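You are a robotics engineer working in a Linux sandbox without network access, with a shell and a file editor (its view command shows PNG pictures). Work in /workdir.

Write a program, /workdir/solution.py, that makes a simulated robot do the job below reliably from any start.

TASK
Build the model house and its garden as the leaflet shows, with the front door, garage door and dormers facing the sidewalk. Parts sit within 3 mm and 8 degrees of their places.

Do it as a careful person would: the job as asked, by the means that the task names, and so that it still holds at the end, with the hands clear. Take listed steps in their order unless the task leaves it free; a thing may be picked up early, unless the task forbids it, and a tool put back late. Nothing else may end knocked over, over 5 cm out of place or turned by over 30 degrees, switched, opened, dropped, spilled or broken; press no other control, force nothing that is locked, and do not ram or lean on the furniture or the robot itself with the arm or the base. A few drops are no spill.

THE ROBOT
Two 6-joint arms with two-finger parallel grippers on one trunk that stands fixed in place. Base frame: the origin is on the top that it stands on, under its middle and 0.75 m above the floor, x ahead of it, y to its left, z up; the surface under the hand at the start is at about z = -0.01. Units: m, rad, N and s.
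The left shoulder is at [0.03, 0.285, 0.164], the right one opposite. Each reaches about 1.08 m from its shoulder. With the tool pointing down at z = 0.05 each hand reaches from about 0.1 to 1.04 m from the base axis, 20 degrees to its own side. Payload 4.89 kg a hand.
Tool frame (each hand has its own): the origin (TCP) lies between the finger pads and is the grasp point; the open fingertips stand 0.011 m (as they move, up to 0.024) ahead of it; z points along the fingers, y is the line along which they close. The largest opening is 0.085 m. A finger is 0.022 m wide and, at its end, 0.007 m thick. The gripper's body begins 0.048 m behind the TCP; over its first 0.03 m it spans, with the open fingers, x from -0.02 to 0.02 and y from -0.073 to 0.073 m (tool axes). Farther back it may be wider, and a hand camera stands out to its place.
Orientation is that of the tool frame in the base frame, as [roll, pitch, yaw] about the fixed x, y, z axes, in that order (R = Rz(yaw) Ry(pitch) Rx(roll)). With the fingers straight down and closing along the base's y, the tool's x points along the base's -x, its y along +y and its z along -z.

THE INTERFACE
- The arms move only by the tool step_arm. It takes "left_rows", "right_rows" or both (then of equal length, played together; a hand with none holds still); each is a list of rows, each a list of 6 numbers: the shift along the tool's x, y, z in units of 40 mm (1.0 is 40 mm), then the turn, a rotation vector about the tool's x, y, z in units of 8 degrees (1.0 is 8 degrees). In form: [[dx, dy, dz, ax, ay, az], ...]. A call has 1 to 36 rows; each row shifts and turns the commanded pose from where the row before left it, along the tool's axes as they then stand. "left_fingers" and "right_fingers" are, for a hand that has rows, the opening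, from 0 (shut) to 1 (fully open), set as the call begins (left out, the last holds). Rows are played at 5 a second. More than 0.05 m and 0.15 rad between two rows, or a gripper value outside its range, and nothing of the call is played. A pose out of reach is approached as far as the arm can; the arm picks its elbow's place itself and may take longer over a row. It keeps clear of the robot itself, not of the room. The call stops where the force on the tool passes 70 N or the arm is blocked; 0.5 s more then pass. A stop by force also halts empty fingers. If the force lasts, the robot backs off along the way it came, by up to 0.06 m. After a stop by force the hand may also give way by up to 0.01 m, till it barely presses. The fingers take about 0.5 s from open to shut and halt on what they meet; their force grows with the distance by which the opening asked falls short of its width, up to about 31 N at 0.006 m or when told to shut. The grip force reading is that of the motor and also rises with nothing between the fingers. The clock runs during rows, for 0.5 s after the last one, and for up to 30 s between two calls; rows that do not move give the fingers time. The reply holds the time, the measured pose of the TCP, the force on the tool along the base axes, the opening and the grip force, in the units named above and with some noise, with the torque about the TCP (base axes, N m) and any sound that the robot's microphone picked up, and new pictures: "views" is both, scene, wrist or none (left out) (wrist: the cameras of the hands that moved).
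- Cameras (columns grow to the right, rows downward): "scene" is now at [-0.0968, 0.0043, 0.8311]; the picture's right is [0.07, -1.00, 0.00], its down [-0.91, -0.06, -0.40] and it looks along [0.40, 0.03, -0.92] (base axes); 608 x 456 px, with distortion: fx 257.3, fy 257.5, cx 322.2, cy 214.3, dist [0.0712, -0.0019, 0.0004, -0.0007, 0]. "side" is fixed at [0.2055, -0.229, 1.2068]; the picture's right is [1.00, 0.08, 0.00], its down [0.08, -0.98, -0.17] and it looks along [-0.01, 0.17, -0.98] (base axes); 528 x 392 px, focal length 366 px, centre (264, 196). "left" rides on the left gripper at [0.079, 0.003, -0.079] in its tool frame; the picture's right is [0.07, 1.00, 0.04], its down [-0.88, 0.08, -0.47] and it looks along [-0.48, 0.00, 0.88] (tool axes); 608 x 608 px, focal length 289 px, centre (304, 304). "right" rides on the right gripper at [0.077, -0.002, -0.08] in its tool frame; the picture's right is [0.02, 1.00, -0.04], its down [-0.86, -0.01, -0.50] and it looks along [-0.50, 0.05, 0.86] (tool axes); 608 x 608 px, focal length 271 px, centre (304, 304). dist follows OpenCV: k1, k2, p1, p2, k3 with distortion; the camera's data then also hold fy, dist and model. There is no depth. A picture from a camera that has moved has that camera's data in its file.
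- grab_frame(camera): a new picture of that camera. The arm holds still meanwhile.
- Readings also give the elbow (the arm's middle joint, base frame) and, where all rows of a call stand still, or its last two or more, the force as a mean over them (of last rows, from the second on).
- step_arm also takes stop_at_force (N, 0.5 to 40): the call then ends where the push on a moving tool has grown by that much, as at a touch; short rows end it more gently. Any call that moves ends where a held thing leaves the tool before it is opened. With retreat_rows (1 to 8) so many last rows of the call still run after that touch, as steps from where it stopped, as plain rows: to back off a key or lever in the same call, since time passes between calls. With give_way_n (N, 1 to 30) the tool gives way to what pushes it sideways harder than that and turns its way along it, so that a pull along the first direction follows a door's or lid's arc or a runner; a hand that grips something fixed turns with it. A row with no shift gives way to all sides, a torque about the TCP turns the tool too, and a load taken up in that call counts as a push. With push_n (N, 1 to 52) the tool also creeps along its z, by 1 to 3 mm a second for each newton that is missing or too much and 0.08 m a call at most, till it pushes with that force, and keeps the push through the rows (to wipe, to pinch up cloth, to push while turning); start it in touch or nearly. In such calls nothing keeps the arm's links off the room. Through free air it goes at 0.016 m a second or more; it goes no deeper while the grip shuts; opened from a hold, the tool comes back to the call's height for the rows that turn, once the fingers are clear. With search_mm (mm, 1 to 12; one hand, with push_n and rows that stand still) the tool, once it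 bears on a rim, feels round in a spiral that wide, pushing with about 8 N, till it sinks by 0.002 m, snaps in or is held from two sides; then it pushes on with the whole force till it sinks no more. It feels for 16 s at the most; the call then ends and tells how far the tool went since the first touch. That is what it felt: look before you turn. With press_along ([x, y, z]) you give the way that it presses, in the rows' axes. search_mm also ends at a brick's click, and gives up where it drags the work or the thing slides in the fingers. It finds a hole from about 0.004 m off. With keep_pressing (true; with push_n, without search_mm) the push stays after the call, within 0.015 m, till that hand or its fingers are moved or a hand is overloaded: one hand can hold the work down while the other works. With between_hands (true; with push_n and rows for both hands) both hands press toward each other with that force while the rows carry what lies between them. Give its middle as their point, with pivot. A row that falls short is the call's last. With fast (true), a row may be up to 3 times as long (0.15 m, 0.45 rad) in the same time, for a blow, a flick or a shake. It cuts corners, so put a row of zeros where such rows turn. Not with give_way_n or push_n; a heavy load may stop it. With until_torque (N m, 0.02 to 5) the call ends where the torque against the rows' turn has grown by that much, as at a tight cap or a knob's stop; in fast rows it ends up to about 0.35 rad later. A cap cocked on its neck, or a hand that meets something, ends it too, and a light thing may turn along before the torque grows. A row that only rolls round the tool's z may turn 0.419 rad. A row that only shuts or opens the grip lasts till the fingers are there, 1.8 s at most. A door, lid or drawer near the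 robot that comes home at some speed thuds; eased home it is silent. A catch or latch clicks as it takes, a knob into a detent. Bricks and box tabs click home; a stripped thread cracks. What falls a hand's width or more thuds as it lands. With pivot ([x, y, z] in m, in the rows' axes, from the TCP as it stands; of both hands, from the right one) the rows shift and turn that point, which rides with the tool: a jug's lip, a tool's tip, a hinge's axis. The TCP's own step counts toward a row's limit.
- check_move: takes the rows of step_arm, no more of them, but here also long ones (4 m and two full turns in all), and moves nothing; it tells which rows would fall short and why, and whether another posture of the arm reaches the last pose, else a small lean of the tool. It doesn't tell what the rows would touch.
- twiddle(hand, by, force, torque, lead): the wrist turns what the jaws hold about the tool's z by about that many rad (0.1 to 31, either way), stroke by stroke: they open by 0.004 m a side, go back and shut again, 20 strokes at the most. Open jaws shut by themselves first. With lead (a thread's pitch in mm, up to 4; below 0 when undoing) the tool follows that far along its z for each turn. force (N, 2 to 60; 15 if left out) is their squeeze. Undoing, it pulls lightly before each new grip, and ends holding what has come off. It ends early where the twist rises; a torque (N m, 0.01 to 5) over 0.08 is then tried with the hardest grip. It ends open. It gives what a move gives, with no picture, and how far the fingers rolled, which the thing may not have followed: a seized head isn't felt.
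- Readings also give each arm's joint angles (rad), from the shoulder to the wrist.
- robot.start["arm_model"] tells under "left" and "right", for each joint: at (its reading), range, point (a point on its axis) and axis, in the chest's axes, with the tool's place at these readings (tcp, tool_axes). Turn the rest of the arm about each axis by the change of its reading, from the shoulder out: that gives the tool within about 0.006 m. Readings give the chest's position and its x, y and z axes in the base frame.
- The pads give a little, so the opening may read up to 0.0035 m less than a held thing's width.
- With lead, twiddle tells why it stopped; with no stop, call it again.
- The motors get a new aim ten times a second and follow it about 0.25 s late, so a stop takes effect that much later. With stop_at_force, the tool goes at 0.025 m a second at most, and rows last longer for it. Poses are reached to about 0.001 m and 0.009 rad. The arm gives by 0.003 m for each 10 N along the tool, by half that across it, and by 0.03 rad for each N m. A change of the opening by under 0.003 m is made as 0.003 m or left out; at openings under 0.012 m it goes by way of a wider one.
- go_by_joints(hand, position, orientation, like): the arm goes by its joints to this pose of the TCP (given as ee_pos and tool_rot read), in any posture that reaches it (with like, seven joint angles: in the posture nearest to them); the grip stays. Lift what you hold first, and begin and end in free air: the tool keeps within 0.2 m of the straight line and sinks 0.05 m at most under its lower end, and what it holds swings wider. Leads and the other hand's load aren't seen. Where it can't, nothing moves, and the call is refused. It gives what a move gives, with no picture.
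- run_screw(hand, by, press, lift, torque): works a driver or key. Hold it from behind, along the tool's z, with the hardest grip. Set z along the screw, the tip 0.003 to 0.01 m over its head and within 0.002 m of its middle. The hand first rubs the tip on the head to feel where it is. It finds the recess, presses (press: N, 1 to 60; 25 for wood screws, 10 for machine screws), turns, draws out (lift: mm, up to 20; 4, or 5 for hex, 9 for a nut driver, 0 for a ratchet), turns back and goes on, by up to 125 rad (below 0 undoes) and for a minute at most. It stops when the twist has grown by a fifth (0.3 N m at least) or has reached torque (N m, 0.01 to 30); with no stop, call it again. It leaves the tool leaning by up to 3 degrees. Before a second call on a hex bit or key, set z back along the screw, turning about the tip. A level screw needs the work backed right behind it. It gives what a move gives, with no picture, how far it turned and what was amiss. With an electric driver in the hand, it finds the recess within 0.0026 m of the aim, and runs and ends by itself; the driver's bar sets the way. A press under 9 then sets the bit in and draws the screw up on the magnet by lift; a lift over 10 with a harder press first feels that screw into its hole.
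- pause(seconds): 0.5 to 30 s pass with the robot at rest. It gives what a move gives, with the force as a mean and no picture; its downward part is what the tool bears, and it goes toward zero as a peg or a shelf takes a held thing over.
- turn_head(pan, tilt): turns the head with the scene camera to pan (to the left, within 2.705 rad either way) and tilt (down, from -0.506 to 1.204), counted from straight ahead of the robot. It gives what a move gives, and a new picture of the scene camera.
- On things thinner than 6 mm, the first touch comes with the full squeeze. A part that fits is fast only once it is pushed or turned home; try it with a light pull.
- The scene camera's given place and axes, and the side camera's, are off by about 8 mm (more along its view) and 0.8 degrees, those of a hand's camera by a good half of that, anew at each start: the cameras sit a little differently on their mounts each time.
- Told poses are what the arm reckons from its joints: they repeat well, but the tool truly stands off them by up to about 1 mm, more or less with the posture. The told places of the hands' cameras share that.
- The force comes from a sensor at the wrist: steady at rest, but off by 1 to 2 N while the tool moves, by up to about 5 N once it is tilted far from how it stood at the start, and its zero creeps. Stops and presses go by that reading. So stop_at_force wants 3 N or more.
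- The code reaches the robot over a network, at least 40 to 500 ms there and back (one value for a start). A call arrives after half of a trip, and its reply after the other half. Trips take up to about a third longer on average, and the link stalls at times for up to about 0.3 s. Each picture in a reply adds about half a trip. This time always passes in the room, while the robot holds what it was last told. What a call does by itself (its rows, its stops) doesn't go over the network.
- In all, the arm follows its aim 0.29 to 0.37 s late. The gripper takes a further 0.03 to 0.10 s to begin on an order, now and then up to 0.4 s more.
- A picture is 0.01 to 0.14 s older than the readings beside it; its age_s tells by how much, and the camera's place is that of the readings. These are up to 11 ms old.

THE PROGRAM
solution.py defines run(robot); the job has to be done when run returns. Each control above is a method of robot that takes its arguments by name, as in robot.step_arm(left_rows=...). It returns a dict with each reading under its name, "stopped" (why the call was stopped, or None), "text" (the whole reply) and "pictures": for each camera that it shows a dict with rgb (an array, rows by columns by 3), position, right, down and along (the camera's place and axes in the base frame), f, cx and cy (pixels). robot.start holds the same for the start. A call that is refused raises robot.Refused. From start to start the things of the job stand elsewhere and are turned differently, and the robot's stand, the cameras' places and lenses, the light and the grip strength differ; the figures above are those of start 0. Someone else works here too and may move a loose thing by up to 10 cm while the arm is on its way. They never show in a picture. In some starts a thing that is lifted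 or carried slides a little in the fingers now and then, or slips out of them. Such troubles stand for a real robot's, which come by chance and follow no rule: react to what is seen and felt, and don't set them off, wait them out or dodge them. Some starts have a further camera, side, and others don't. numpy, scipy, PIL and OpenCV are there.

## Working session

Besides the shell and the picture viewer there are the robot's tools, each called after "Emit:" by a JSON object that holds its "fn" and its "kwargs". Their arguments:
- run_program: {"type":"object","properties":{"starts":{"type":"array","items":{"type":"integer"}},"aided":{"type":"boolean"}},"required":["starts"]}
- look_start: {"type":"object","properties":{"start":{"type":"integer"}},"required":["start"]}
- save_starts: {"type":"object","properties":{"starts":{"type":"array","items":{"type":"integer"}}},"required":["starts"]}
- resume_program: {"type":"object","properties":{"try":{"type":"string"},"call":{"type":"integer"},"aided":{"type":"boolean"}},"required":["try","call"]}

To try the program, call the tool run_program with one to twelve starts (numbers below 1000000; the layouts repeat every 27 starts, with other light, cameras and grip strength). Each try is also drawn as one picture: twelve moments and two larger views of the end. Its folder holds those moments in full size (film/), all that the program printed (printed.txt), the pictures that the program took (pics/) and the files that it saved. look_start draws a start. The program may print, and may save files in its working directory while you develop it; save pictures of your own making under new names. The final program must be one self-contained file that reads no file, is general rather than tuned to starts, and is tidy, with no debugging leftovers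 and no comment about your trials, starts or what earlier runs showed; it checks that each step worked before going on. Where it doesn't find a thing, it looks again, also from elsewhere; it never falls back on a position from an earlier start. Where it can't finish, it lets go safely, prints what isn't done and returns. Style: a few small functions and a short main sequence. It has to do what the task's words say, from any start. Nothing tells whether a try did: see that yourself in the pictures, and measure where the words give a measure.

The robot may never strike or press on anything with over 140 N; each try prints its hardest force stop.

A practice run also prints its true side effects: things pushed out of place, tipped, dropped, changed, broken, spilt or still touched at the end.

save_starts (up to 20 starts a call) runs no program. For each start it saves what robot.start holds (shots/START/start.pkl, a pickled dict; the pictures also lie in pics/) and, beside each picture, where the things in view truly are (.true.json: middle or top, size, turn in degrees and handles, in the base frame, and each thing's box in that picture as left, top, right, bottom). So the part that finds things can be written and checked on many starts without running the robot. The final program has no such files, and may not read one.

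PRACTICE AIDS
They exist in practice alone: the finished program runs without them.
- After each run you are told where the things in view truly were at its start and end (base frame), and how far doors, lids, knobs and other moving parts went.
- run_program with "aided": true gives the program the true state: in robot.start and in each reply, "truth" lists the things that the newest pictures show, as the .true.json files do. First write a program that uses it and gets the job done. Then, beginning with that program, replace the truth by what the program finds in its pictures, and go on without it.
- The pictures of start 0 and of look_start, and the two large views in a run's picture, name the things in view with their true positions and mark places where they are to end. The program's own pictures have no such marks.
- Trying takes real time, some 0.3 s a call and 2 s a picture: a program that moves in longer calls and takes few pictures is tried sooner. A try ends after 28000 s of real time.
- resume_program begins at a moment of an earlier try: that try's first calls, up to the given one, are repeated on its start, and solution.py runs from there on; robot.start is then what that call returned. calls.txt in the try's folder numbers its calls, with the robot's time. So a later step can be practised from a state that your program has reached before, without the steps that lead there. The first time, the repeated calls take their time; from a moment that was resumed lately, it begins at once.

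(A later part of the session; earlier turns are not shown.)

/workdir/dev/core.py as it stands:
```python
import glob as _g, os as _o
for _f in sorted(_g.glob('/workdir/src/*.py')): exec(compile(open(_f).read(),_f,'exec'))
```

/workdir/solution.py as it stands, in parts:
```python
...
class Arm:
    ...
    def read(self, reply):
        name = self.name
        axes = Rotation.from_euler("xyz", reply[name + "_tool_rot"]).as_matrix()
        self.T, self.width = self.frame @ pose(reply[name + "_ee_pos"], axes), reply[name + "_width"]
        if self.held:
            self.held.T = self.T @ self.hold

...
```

Emit:
{"fn": "run_program", "kwargs": {"starts": [275,276,277,278,279,280,281,282]}}

```text
start 275: the program ran to its end; ended at 1248 s after 463 calls; force stops 0; side effects: none; picture: runs/033_start275/film.png
truly, at the start (base frame, m): brick ground floor middle [0.51, 0.233, 0.021], turned -93.0 degrees; upper floor middle [0.361, 0.161, 0.017], turned -90.0 degrees; main roof middle [0.103, 0.242, 0.016], turned -50.0 degrees; dormer middle [0.118, -0.239, 0.014], turned 145.0 degrees; dormer middle [0.309, -0.307, 0.014], turned -78.0 degrees; chimney middle [0.353, -0.37, 0.017], turned 172.0 degrees; brick garage middle [0.545, -0.564, 0.018], turned 17.0 degrees; garage roof middle [0.401, 0.299, 0.011], turned 22.0 degrees; porch deck middle [0.559, -0.39, 0.005], turned 61.0 degrees; porch roof middle [0.484, 0.389, 0.008], turned -169.0 degrees; porch column middle [0.388, -0.334, 0.018], turned -67.0 degrees; porch column middle [0.268, -0.339, 0.018], turned -16.0 degrees; round model tree middle [0.464, -0.214, 0.03], turned 17.0 degrees; round model tree middle [0.592, -0.499, 0.03], turned 20.0 degrees; model cypress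 middle [0.206, -0.538, 0.041], turned -70.0 degrees; model hedge middle [0.167, -0.164, 0.009], turned -51.0 degrees
truly, at the end (base frame, m): brick ground floor middle [0.352, -0.088, 0.039], turned -91.0 degrees; upper floor middle [0.351, -0.088, 0.075], turned -91.0 degrees; main roof middle [0.351, -0.088, 0.106], turned -91.0 degrees; dormer middle [0.336, -0.122, 0.108], turned -92.0 degrees; dormer middle [0.338, -0.054, 0.108], turned 89.0 degrees; chimney middle [0.356, -0.15, 0.125], turned 178.0 degrees; brick garage middle [0.344, -0.195, 0.036], turned -91.0 degrees; garage roof middle [0.344, -0.195, 0.063], turned 89.0 degrees; porch deck middle [0.308, -0.072, 0.019], turned 89.0 degrees; porch roof middle [0.309, -0.072, 0.061], turned 89.0 degrees; porch column middle [0.308, -0.091, 0.036], turned -92.0 degrees; porch column middle [0.309, -0.053, 0.036], turned 89.0 degrees; round model tree middle [0.291, 0.006, 0.036], turned 26.0 degrees; round model tree middle [0.266, -0.244, 0.036], turned 63.0 degrees; model cypress middle [0.381, 0.018, 0.047], turned 45.0 degrees; model hedge middle [0.25, -0.123, 0.022], turned -91.0 degrees

start 276: the program ran to its end; ended at 1752 s after 653 calls; force stops 0; side effects: none; picture: runs/033_start276/film.png
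truly, at the start (base frame, m): brick ground floor middle [0.237, 0.396, 0.013], turned 107.0 degrees; upper floor middle [0.287, 0.23, 0.009], turned 174.0 degrees; main roof middle [0.484, 0.318, 0.008], turned 166.0 degrees; dormer middle [0.312, -0.266, 0.006], turned -76.0 degrees; dormer middle [0.362, -0.289, 0.006], turned -162.0 degrees; chimney middle [0.511, -0.363, 0.008], turned -72.0 degrees; brick garage middle [0.28, -0.332, 0.01], turned 144.0 degrees; garage roof middle [0.15, -0.158, 0.003], turned -76.0 degrees; porch deck middle [0.493, -0.079, -0.003], turned -118.0 degrees; porch roof middle [0.445, 0.502, 0.001], turned -103.0 degrees; porch column middle [0.071, -0.2, 0.01], turned 101.0 degrees; porch column middle [0.356, -0.209, 0.01], turned -126.0 degrees; round model tree middle [0.296, -0.219, 0.021], turned -117.0 degrees; round model tree middle [0.324, 0.499, 0.021], turned -50.0 degrees; model cypress middle [0.397, -0.494, 0.031], turned 159.0 degrees; model hedge middle [0.368, -0.413, 0.001], turned -169.0 degrees
truly, at the end (base frame, m): brick ground floor middle [0.359, 0.037, 0.029], turned -95.0 degrees; upper floor middle [0.359, 0.037, 0.063], turned 86.0 degrees; main roof middle [0.359, 0.038, 0.092], turned -94.0 degrees; dormer middle [0.348, 0.07, 0.093], turned 86.0 degrees; dormer middle [0.343, 0.008, 0.093], turned -93.0 degrees; chimney middle [0.361, -0.02, 0.109], turned -94.0 degrees; brick garage middle [0.347, -0.061, 0.027], turned -95.0 degrees; garage roof middle [0.347, -0.062, 0.052], turned -95.0 degrees; porch deck middle [0.32, 0.054, 0.01], turned -95.0 degrees; porch roof middle [0.32, 0.054, 0.05], turned 86.0 degrees; porch column middle [0.319, 0.036, 0.027], turned 175.0 degrees; porch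 column middle [0.321, 0.072, 0.027], turned 175.0 degrees; round model tree middle [0.307, 0.128, 0.027], turned -116.0 degrees; round model tree middle [0.271, -0.103, 0.027], turned -153.0 degrees; model cypress middle [0.391, 0.134, 0.037], turned 101.0 degrees; model hedge middle [0.262, 0.01, 0.013], turned -94.0 degrees
Setback: the left dormer has shifted too far in the fingers
Setback: the left dormer has shifted too far in the fingers
Setback: a part isn't in its place
Setback: the hedge has shifted too far in the fingers

start 277: the program ran to its end; ended at 1646 s after 619 calls; force stops 0; side effects: none; picture: runs/033_start277/film.png
truly, at the start (base frame, m): brick ground floor middle [0.434, 0.174, 0.016], turned 180.0 degrees; upper floor middle [0.597, 0.244, 0.012], turned 6.0 degrees; main roof middle [0.275, 0.237, 0.011], turned -102.0 degrees; dormer middle [0.287, -0.3, 0.009], turned -107.0 degrees; dormer middle [0.375, -0.31, 0.009], turned -69.0 degrees; chimney middle [0.448, -0.182, 0.012], turned 106.0 degrees; brick garage middle [0.479, 0.356, 0.013], turned 12.0 degrees; garage roof middle [0.335, 0.42, 0.007], turned 97.0 degrees; porch deck middle [0.565, -0.434, 0.0], turned -146.0 degrees; porch roof middle [0.08, -0.239, 0.004], turned 92.0 degrees; porch column middle [0.236, -0.566, 0.013], turned -39.0 degrees; porch column middle [0.162, -0.145, 0.013], turned 87.0 degrees; round model tree middle [0.218, -0.292, 0.025], turned -60.0 degrees; round model tree middle [0.21, -0.485, 0.025], turned 45.0 degrees; model cypress middle [0.15, -0.228, 0.036], turned -27.0 degrees; model hedge middle [0.135, -0.314, 0.004], turned -66.0 degrees
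truly, at the end (base frame, m): brick ground floor middle [0.375, -0.075, 0.034], turned -100.0 degrees; upper floor middle [0.375, -0.075, 0.069], turned -100.0 degrees; main roof middle [0.375, -0.075, 0.099], turned -100.0 degrees; dormer middle [0.367, -0.04, 0.101], turned -100.0 degrees; dormer middle [0.355, -0.105, 0.101], turned -100.0 degrees; chimney middle [0.37, -0.135, 0.117], turned 80.0 degrees; brick garage middle [0.352, -0.176, 0.031], turned -100.0 degrees; garage roof middle [0.352, -0.176, 0.057], turned 80.0 degrees; porch deck middle [0.336, -0.054, 0.014], turned -100.0 degrees; porch roof middle [0.337, -0.054, 0.055], turned 80.0 degrees; porch column middle [0.333, -0.072, 0.031], turned 170.0 degrees; porch column middle [0.339, -0.036, 0.031], turned -11.0 degrees; round model tree middle [0.331, 0.024, 0.031], turned -34.0 degrees; round model tree middle [0.268, -0.212, 0.031], turned -142.0 degrees; model cypress middle [0.419, 0.022, 0.041], turned -44.0 degrees; model hedge middle [0.273, -0.093, 0.017], turned 80.0 degrees
Setback: a part slipped out of the fingers
Setback: a part slipped out of the fingers
Setback: a part slipped out of the fingers
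Setback: a part slipped out of the fingers

start 278: the program ran to its end; ended at 1250 s after 470 calls; force stops 0; side effects: none; picture: runs/033_start278/film.png
truly, at the start (base frame, m): brick ground floor middle [0.209, 0.359, 0.02], turned -100.0 degrees; upper floor middle [0.642, 0.317, 0.016], turned -129.0 degrees; main roof middle [0.324, 0.347, 0.015], turned 97.0 degrees; dormer middle [0.314, -0.173, 0.013], turned -9.0 degrees; dormer middle [0.5, 0.053, 0.013], turned 101.0 degrees; chimney middle [0.264, -0.168, 0.015], turned 122.0 degrees; brick garage middle [0.501, 0.294, 0.017], turned -171.0 degrees; garage roof middle [0.399, 0.466, 0.01], turned 80.0 degrees; porch deck middle [0.275, -0.45, 0.003], turned 60.0 degrees; porch roof middle [0.18, -0.179, 0.007], turned -52.0 degrees; porch column middle [0.356, -0.227, 0.017], turned -167.0 degrees; porch column middle [0.492, -0.102, 0.017], turned 67.0 degrees; round model tree middle [0.34, -0.379, 0.029], turned 22.0 degrees; round model tree middle [0.521, -0.326, 0.029], turned -124.0 degrees; model cypress middle [0.573, -0.352, 0.04], turned -14.0 degrees; model hedge middle [0.454, -0.477, 0.007], turned -80.0 degrees
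truly, at the end (base frame, m): brick ground floor middle [0.383, 0.066, 0.038], turned -99.0 degrees; upper floor middle [0.382, 0.066, 0.075], turned 81.0 degrees; main roof middle [0.382, 0.066, 0.107], turned -99.0 degrees; dormer middle [0.362, 0.034, 0.109], turned -100.0 degrees; dormer middle [0.373, 0.103, 0.109], turned -99.0 degrees; chimney middle [0.378, 0.003, 0.125], turned 170.0 degrees; brick garage middle [0.36, -0.041, 0.035], turned -100.0 degrees; garage roof middle [0.361, -0.041, 0.063], turned 81.0 degrees; porch deck middle [0.341, 0.088, 0.017], turned 81.0 degrees; porch roof middle [0.341, 0.088, 0.061], turned -99.0 degrees; porch column middle [0.338, 0.068, 0.035], turned 171.0 degrees; porch column middle [0.344, 0.107, 0.035], turned 80.0 degrees; round model tree middle [0.273, -0.08, 0.035], turned 83.0 degrees; round model tree middle [0.335, 0.169, 0.035], turned -26.0 degrees; model cypress middle [0.428, 0.169, 0.046], turned 81.0 degrees; model hedge middle [0.275, 0.045, 0.02], turned 81.0 degrees
Setback: a part is no longer where it was

start 279: the program ran to its end; ended at 1649 s after 578 calls; force stops 0; side effects: none; picture: runs/033_start279/film.png
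truly, at the start (base frame, m): brick ground floor middle [0.207, 0.221, 0.019], turned 95.0 degrees; upper floor middle [0.114, 0.203, 0.015], turned -88.0 degrees; main roof middle [0.485, 0.377, 0.014], turned 12.0 degrees; dormer middle [0.482, -0.469, 0.012], turned 4.0 degrees; dormer middle [0.389, -0.371, 0.012], turned 174.0 degrees; chimney middle [0.293, -0.279, 0.014], turned -113.0 degrees; brick garage middle [0.229, 0.424, 0.016], turned -121.0 degrees; garage roof middle [0.312, 0.422, 0.009], turned -92.0 degrees; porch deck middle [0.528, -0.301, 0.003], turned 166.0 degrees; porch roof middle [0.216, -0.426, 0.006], turned -162.0 degrees; porch column middle [0.293, -0.233, 0.016], turned -156.0 degrees; porch column middle [0.452, -0.123, 0.016], turned -5.0 degrees; round model tree middle [0.382, -0.293, 0.027], turned 167.0 degrees; round model tree middle [0.249, -0.32, 0.027], turned -38.0 degrees; model cypress middle [0.445, 0.02, 0.038], turned -177.0 degrees; model hedge middle [0.06, -0.275, 0.007], turned 179.0 degrees
truly, at the end (base frame, m): brick ground floor middle [0.333, 0.012, 0.036], turned -84.0 degrees; upper floor middle [0.333, 0.012, 0.071], turned -84.0 degrees; main roof middle [0.333, 0.011, 0.101], turned -84.0 degrees; dormer middle [0.323, -0.023, 0.103], turned 96.0 degrees; dormer middle [0.315, 0.043, 0.103], turned -83.0 degrees; chimney middle [0.345, -0.048, 0.119], turned 6.0 degrees; brick garage middle [0.338, -0.092, 0.033], turned -85.0 degrees; garage roof middle [0.338, -0.092, 0.059], turned -85.0 degrees; porch deck middle [0.29, 0.022, 0.016], turned -85.0 degrees; porch roof middle [0.29, 0.023, 0.058], turned -84.0 degrees; porch column middle [0.291, 0.004, 0.033], turned -175.0 degrees;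 porch column middle [0.288, 0.041, 0.033], turned 5.0 degrees; round model tree middle [0.264, 0.096, 0.033], turned -175.0 degrees; round model tree middle [0.268, -0.149, 0.033], turned -26.0 degrees; model cypress middle [0.349, 0.118, 0.044], turned 155.0 degrees; model hedge middle [0.239, -0.033, 0.019], turned -84.0 degrees
Setback: a part is no longer where it was
Setback: a part isn't in its place

start 280: the program ran to its end; ended at 1502 s after 543 calls; force stops 0; side effects: none; picture: runs/033_start280/film.png
truly, at the start (base frame, m): brick ground floor middle [0.132, 0.217, 0.016], turned 36.0 degrees; upper floor middle [0.423, 0.238, 0.012], turned 115.0 degrees; main roof middle [0.372, 0.486, 0.011], turned -163.0 degrees; dormer middle [0.326, -0.234, 0.009], turned -129.0 degrees; dormer middle [0.262, -0.391, 0.009], turned -64.0 degrees; chimney middle [0.402, -0.242, 0.012], turned 114.0 degrees; brick garage middle [0.244, 0.303, 0.013], turned 37.0 degrees; garage roof middle [0.672, 0.279, 0.006], turned -133.0 degrees; porch deck middle [0.207, -0.343, 0.0], turned -117.0 degrees; porch roof middle [0.293, -0.3, 0.003], turned -90.0 degrees; porch column middle [0.187, -0.246, 0.013], turned -158.0 degrees; porch column middle [0.598, -0.449, 0.013], turned -123.0 degrees; round model tree middle [0.124, -0.221, 0.025], turned 26.0 degrees; round model tree middle [0.369, -0.316, 0.025], turned 88.0 degrees; model cypress middle [0.467, -0.128, 0.036], turned 143.0 degrees; model hedge middle [0.194, -0.097, 0.004], turned 112.0 degrees
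truly, at the end (base frame, m): brick ground floor middle [0.372, -0.013, 0.034], turned -90.0 degrees; upper floor middle [0.372, -0.013, 0.07], turned 91.0 degrees; main roof middle [0.372, -0.012, 0.101], turned -89.0 degrees; dormer middle [0.357, 0.022, 0.103], turned -89.0 degrees; dormer middle [0.358, -0.046, 0.103], turned 90.0 degrees; chimney middle [0.378, -0.073, 0.119], turned 91.0 degrees; brick garage middle [0.368, -0.119, 0.031], turned -90.0 degrees; garage roof middle [0.367, -0.119, 0.058], turned -90.0 degrees; porch deck middle [0.328, 0.001, 0.014], turned -90.0 degrees; porch roof middle [0.328, 0.001, 0.056], turned -89.0 degrees; porch column middle [0.328, 0.02, 0.031], turned -89.0 degrees; porch column middle [0.328, -0.018, 0.031], turned -89.0 degrees; round model tree middle [0.308, 0.079, 0.031], turned 67.0 degrees; round model tree middle [0.291, -0.171, 0.031], turned 132.0 degrees; model cypress middle [0.398, 0.094, 0.042], turned -131.0 degrees; model hedge middle [0.272, -0.05, 0.017], turned 90.0 degrees
Setback: the left dormer has shifted too far in the fingers

start 281: the program ran to its end; ended at 1319 s after 503 calls; force stops 0; side effects: none; picture: runs/033_start281/film.png
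truly, at the start (base frame, m): brick ground floor middle [0.474, 0.299, 0.023], turned -90.0 degrees; upper floor middle [0.269, 0.24, 0.019], turned 28.0 degrees; main roof middle [0.58, 0.321, 0.018], turned -87.0 degrees; dormer middle [0.384, -0.441, 0.016], turned 120.0 degrees; dormer middle [0.343, -0.329, 0.016], turned -108.0 degrees; chimney middle [0.074, -0.144, 0.018], turned 53.0 degrees; brick garage middle [0.328, 0.475, 0.02], turned -171.0 degrees; garage roof middle [0.197, -0.417, 0.013], turned -45.0 degrees; porch deck middle [0.103, -0.26, 0.006], turned 121.0 degrees; porch roof middle [0.443, -0.509, 0.01], turned -26.0 degrees; porch column middle [0.527, 0.106, 0.02], turned 33.0 degrees; porch column middle [0.474, -0.047, 0.02], turned 32.0 degrees; round model tree middle [0.392, -0.344, 0.031], turned -63.0 degrees; round model tree middle [0.302, -0.236, 0.031], turned -122.0 degrees; model cypress middle [0.13, -0.156, 0.042], turned 30.0 degrees; model hedge middle [0.26, 0.346, 0.01], turned -58.0 degrees
truly, at the end (base frame, m): brick ground floor middle [0.375, 0.008, 0.04], turned -92.0 degrees; upper floor middle [0.375, 0.008, 0.076], turned -92.0 degrees; main roof middle [0.375, 0.008, 0.107], turned -92.0 degrees; dormer middle [0.36, -0.025, 0.109], turned 88.0 degrees; dormer middle [0.361, 0.042, 0.109], turned -92.0 degrees; chimney middle [0.38, -0.054, 0.125], turned 89.0 degrees; brick garage middle [0.366, -0.097, 0.037], turned -92.0 degrees; garage roof middle [0.366, -0.097, 0.064], turned 88.0 degrees; porch deck middle [0.333, 0.025, 0.02], turned 88.0 degrees; porch roof middle [0.333, 0.025, 0.062], turned 88.0 degrees; porch column middle [0.332, 0.006, 0.037], turned 88.0 degrees; porch column middle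 [0.334, 0.044, 0.037], turned -2.0 degrees; round model tree middle [0.287, -0.145, 0.037], turned -18.0 degrees; round model tree middle [0.316, 0.103, 0.037], turned -122.0 degrees; model cypress middle [0.406, 0.113, 0.048], turned 28.0 degrees; model hedge middle [0.274, -0.025, 0.023], turned -92.0 degrees
Setback: a part is no longer where it was
Setback: a part slipped out of the fingers

start 282: the program ran to its end; ended at 1332 s after 485 calls; force stops 0; side effects: none; picture: runs/033_start282/film.png
truly, at the start (base frame, m): brick ground floor middle [0.394, 0.281, 0.016], turned 83.0 degrees; upper floor middle [0.598, 0.302, 0.012], turned 155.0 degrees; main roof middle [0.306, 0.377, 0.011], turned 51.0 degrees; dormer middle [0.296, -0.147, 0.009], turned -49.0 degrees; dormer middle [0.346, -0.283, 0.009], turned -108.0 degrees; chimney middle [0.45, -0.094, 0.012], turned -160.0 degrees; brick garage middle [0.43, 0.423, 0.013], turned -174.0 degrees; garage roof middle [0.038, -0.262, 0.006], turned -3.0 degrees; porch deck middle [0.168, 0.116, 0.0], turned 169.0 degrees; porch roof middle [0.464, 0.528, 0.004], turned 22.0 degrees; porch column middle [0.141, -0.114, 0.013], turned -61.0 degrees; porch column middle [0.262, -0.183, 0.013], turned -131.0 degrees; round model tree middle [0.164, 0.023, 0.024], turned -166.0 degrees; round model tree middle [0.521, -0.322, 0.024], turned -62.0 degrees; model cypress middle [0.293, -0.416, 0.035], turned -75.0 degrees; model hedge middle [0.32, -0.228, 0.004], turned 89.0 degrees
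truly, at the end (base frame, m): brick ground floor middle [0.383, 0.055, 0.033], turned -99.0 degrees; upper floor middle [0.383, 0.055, 0.067], turned 81.0 degrees; main roof middle [0.383, 0.056, 0.096], turned -99.0 degrees; dormer middle [0.375, 0.089, 0.098], turned -98.0 degrees; dormer middle [0.365, 0.026, 0.098], turned 81.0 degrees; chimney middle [0.38, -0.003, 0.113], turned -99.0 degrees; brick garage middle [0.363, -0.044, 0.03], turned -99.0 degrees; garage roof middle [0.363, -0.044, 0.055], turned 81.0 degrees; porch deck middle [0.345, 0.075, 0.013], turned -99.0 degrees; porch roof middle [0.345, 0.076, 0.053], turned -99.0 degrees; porch column middle [0.342, 0.058, 0.03], turned -9.0 degrees; porch column middle [0.348, 0.093, 0.03], turned 170.0 degrees; round model tree middle [0.338, 0.151, 0.03], turned 147.0 degrees; round model tree middle [0.283, -0.079, 0.03], turned -27.0 degrees; model cypress middle [0.424, 0.151, 0.04], turned -143.0 degrees; model hedge middle [0.284, 0.035, 0.016], turned 81.0 degrees
Setback: a part slipped out of the fingers
Setback: a part slipped out of the fingers
```

```bash
cd /workdir/dev; python3 fin.py 033 '275 352 -88 39 -91 125' '276 359 37 29 -95 109' '277 375 -75 34 -100 117' '278 383 66 38 -99 125' '279 333 12 36 -84 119' '280 372 -13 34 -90 119' '281 375 8 40 -92 125' '282 383 55 33 -99 113'; md5sum /workdir/solution.py; wc -l /workdir/solution.py
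```

```text
275 fence score 0.82 off mm [-0.6 -0.3  0. ] deg -0.1
276 fence score 0.89 off mm [-0.3  0.1  0. ] deg -0.1
277 fence score 0.86 off mm [-0.5 -0.1  0. ] deg 0.2
278 fence score 0.78 off mm [-0.9  0.4  0. ] deg 0.2
279 fence score 0.82 off mm [-0.1  0.2  0. ] deg -0.1
280 fence score 0.89 off mm [-0.4  0.5  0. ] deg -0.2
281 fence score 0.88 off mm [-0.3 -0.   0. ] deg -0.1
282 fence score 0.82 off mm [-0.5 -0.   0. ] deg -0.4
24063215659353ccc33a28d84789f9e0  /workdir/solution.py
1716 /workdir/solution.py
```

View /workdir/view/a.png

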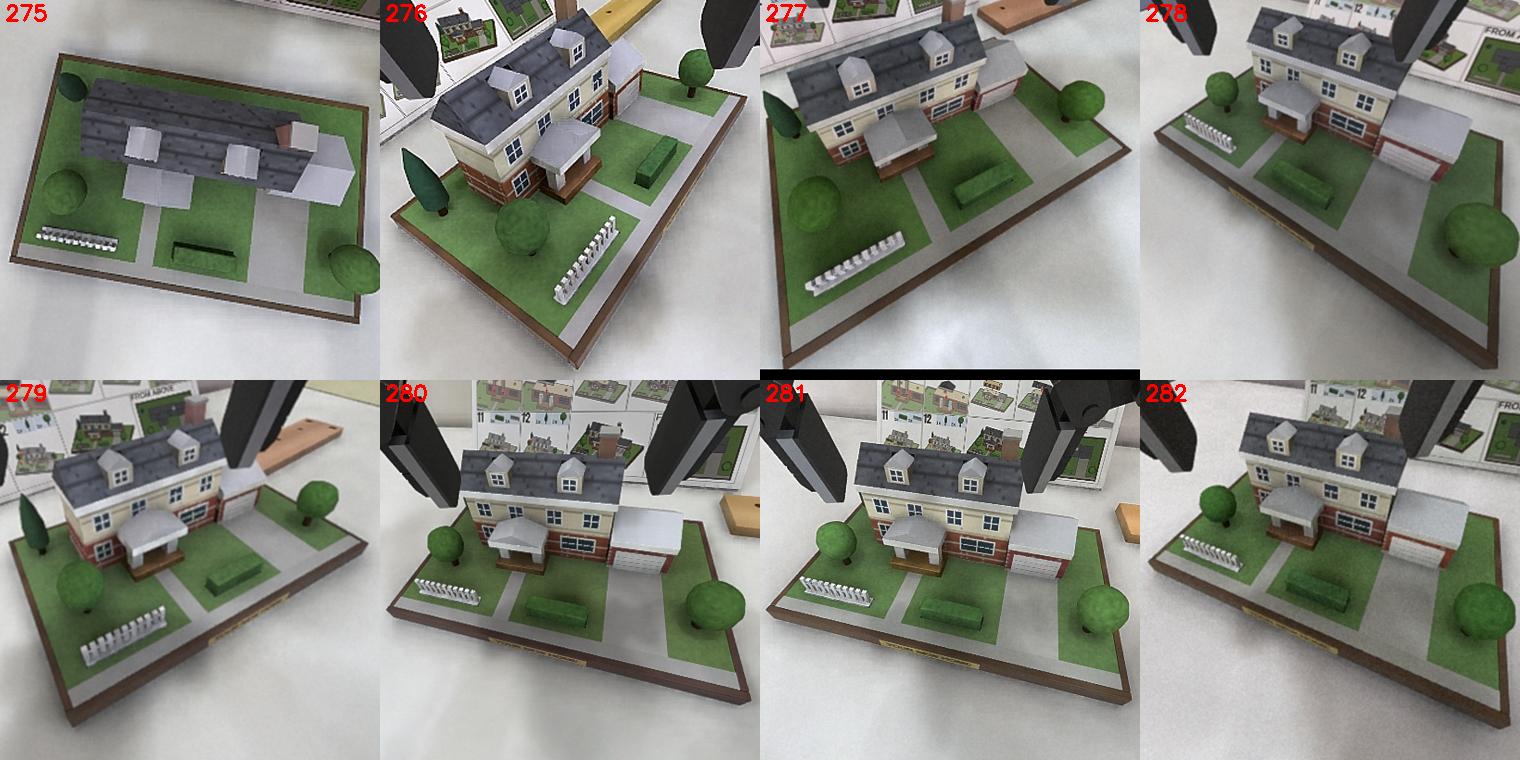

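```bash
cd /workdir; python3 -c "import ast;ast.parse(open('solution.py').read());print('parses')"; grep -n -E "open\(|truth|\.true|pickle|imwrite|\.save\(|np\.load|imread" solution.py; grep -n -i -E "#.*(start [0-9]|trial|earlier run|try [0-9])" solution.py; grep -n "^import\|^from" solution.py; sed -n 1,40p solution.py; tail -60 solution.py
```

```text
parses
7:from collections import Counter
8:from dataclasses import dataclass, replace
9:from functools import cache
10:from itertools import pairwise, product
12:import cv2
13:import numpy as np
14:from scipy import ndimage
15:from scipy.optimize import minimize
16:from scipy.spatial import ConvexHull, KDTree
17:from scipy.spatial.transform import Rotation
"""Builds the model house and its garden, step by step as in the leaflet.

The hand cameras find the base plate and the parts by matching the kit's shapes to their pictures.
Each part is measured again in the fingers, lowered gently into its seat and looked at there.
After a setback the robot frees its hands, looks at what has changed, and goes on from that.
"""
from collections import Counter
from dataclasses import dataclass, replace
from functools import cache
from itertools import pairwise, product

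import cv2
import numpy as np
from scipy import ndimage
from scipy.optimize import minimize
from scipy.spatial import ConvexHull, KDTree
from scipy.spatial.transform import Rotation


class Setback(Exception):
    """A move or a check didn't turn out as it should."""


# ------------------------------------------------------------------ geometry

X, Y, Z = np.eye(3)
DEG = np.pi / 180
DOWN = np.diag([-1.0, 1.0, -1.0])
norm, inv = np.linalg.norm, np.linalg.inv


def unit(v):
    return v / np.maximum(norm(v, axis=-1, keepdims=True), 1e-12)


def dot(a, b):
    return np.einsum("...i,...i", a, b)


def pose(place=(0, 0, 0), axes=np.eye(3)):
    parts = [thing for thing in nearest if thing.shape is step.shape]
    strays = [thing for thing in nearest if scene.over_plate(thing.middle)]
    if not parts:
        raise Setback(f"the {step.name} wasn't found")
    if strays and strays != parts[:1]:
        make_room(scene, strays)
    elif not any(fit_part(scene, step, part) for part in parts):
        make_room(scene, parts)


def build(scene):
    """Goes on with the next step, or checks the whole model; tells whether there is more to do."""
    if steps := scene.to_do():
        work_on(scene, steps[0])
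    else:
        inspect(scene, scene.built[1:])
    return bool(steps)


def recover(scene):
    """Frees the hands and looks at what has happened around them."""
    places = [place_of(arm.T) for arm in scene.arms]
    for arm in scene.arms:
        if arm.held:
            put_aside(scene, arm)
            places.append(place_of(arm.T))
    look_for_parts(scene, places)


def clear_hands(scene):
    for arm in scene.arms:
        if arm.held:
            put_aside(scene, arm)
        travel(scene, arm, arm.parked)


def persist(robot, scene, task, remedy=None):
    """Repeats the task till it has no more to do, or has been tried too often without any progress."""
    tries, upset = Counter(), False
    while max(tries.values(), default=0) < 12:
        tries[len(scene.built)] += 1
        try:
            if upset and remedy:
                remedy(scene)
            upset = False
            if not task(scene):
                return True
        except (Setback, robot.Refused) as setback:
            print("Setback:", setback)
            upset = True
    return False


def run(robot):
    scene = Scene(robot)
    ready = persist(robot, scene, take_in_room) and persist(robot, scene, survey)
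    if not (ready and persist(robot, scene, build, recover)):
        print("Not done:", ", ".join(step.name for step in scene.to_do()) or "the final inspection")
    if not persist(robot, scene, clear_hands):
        print("Not done: parking the arms")
```

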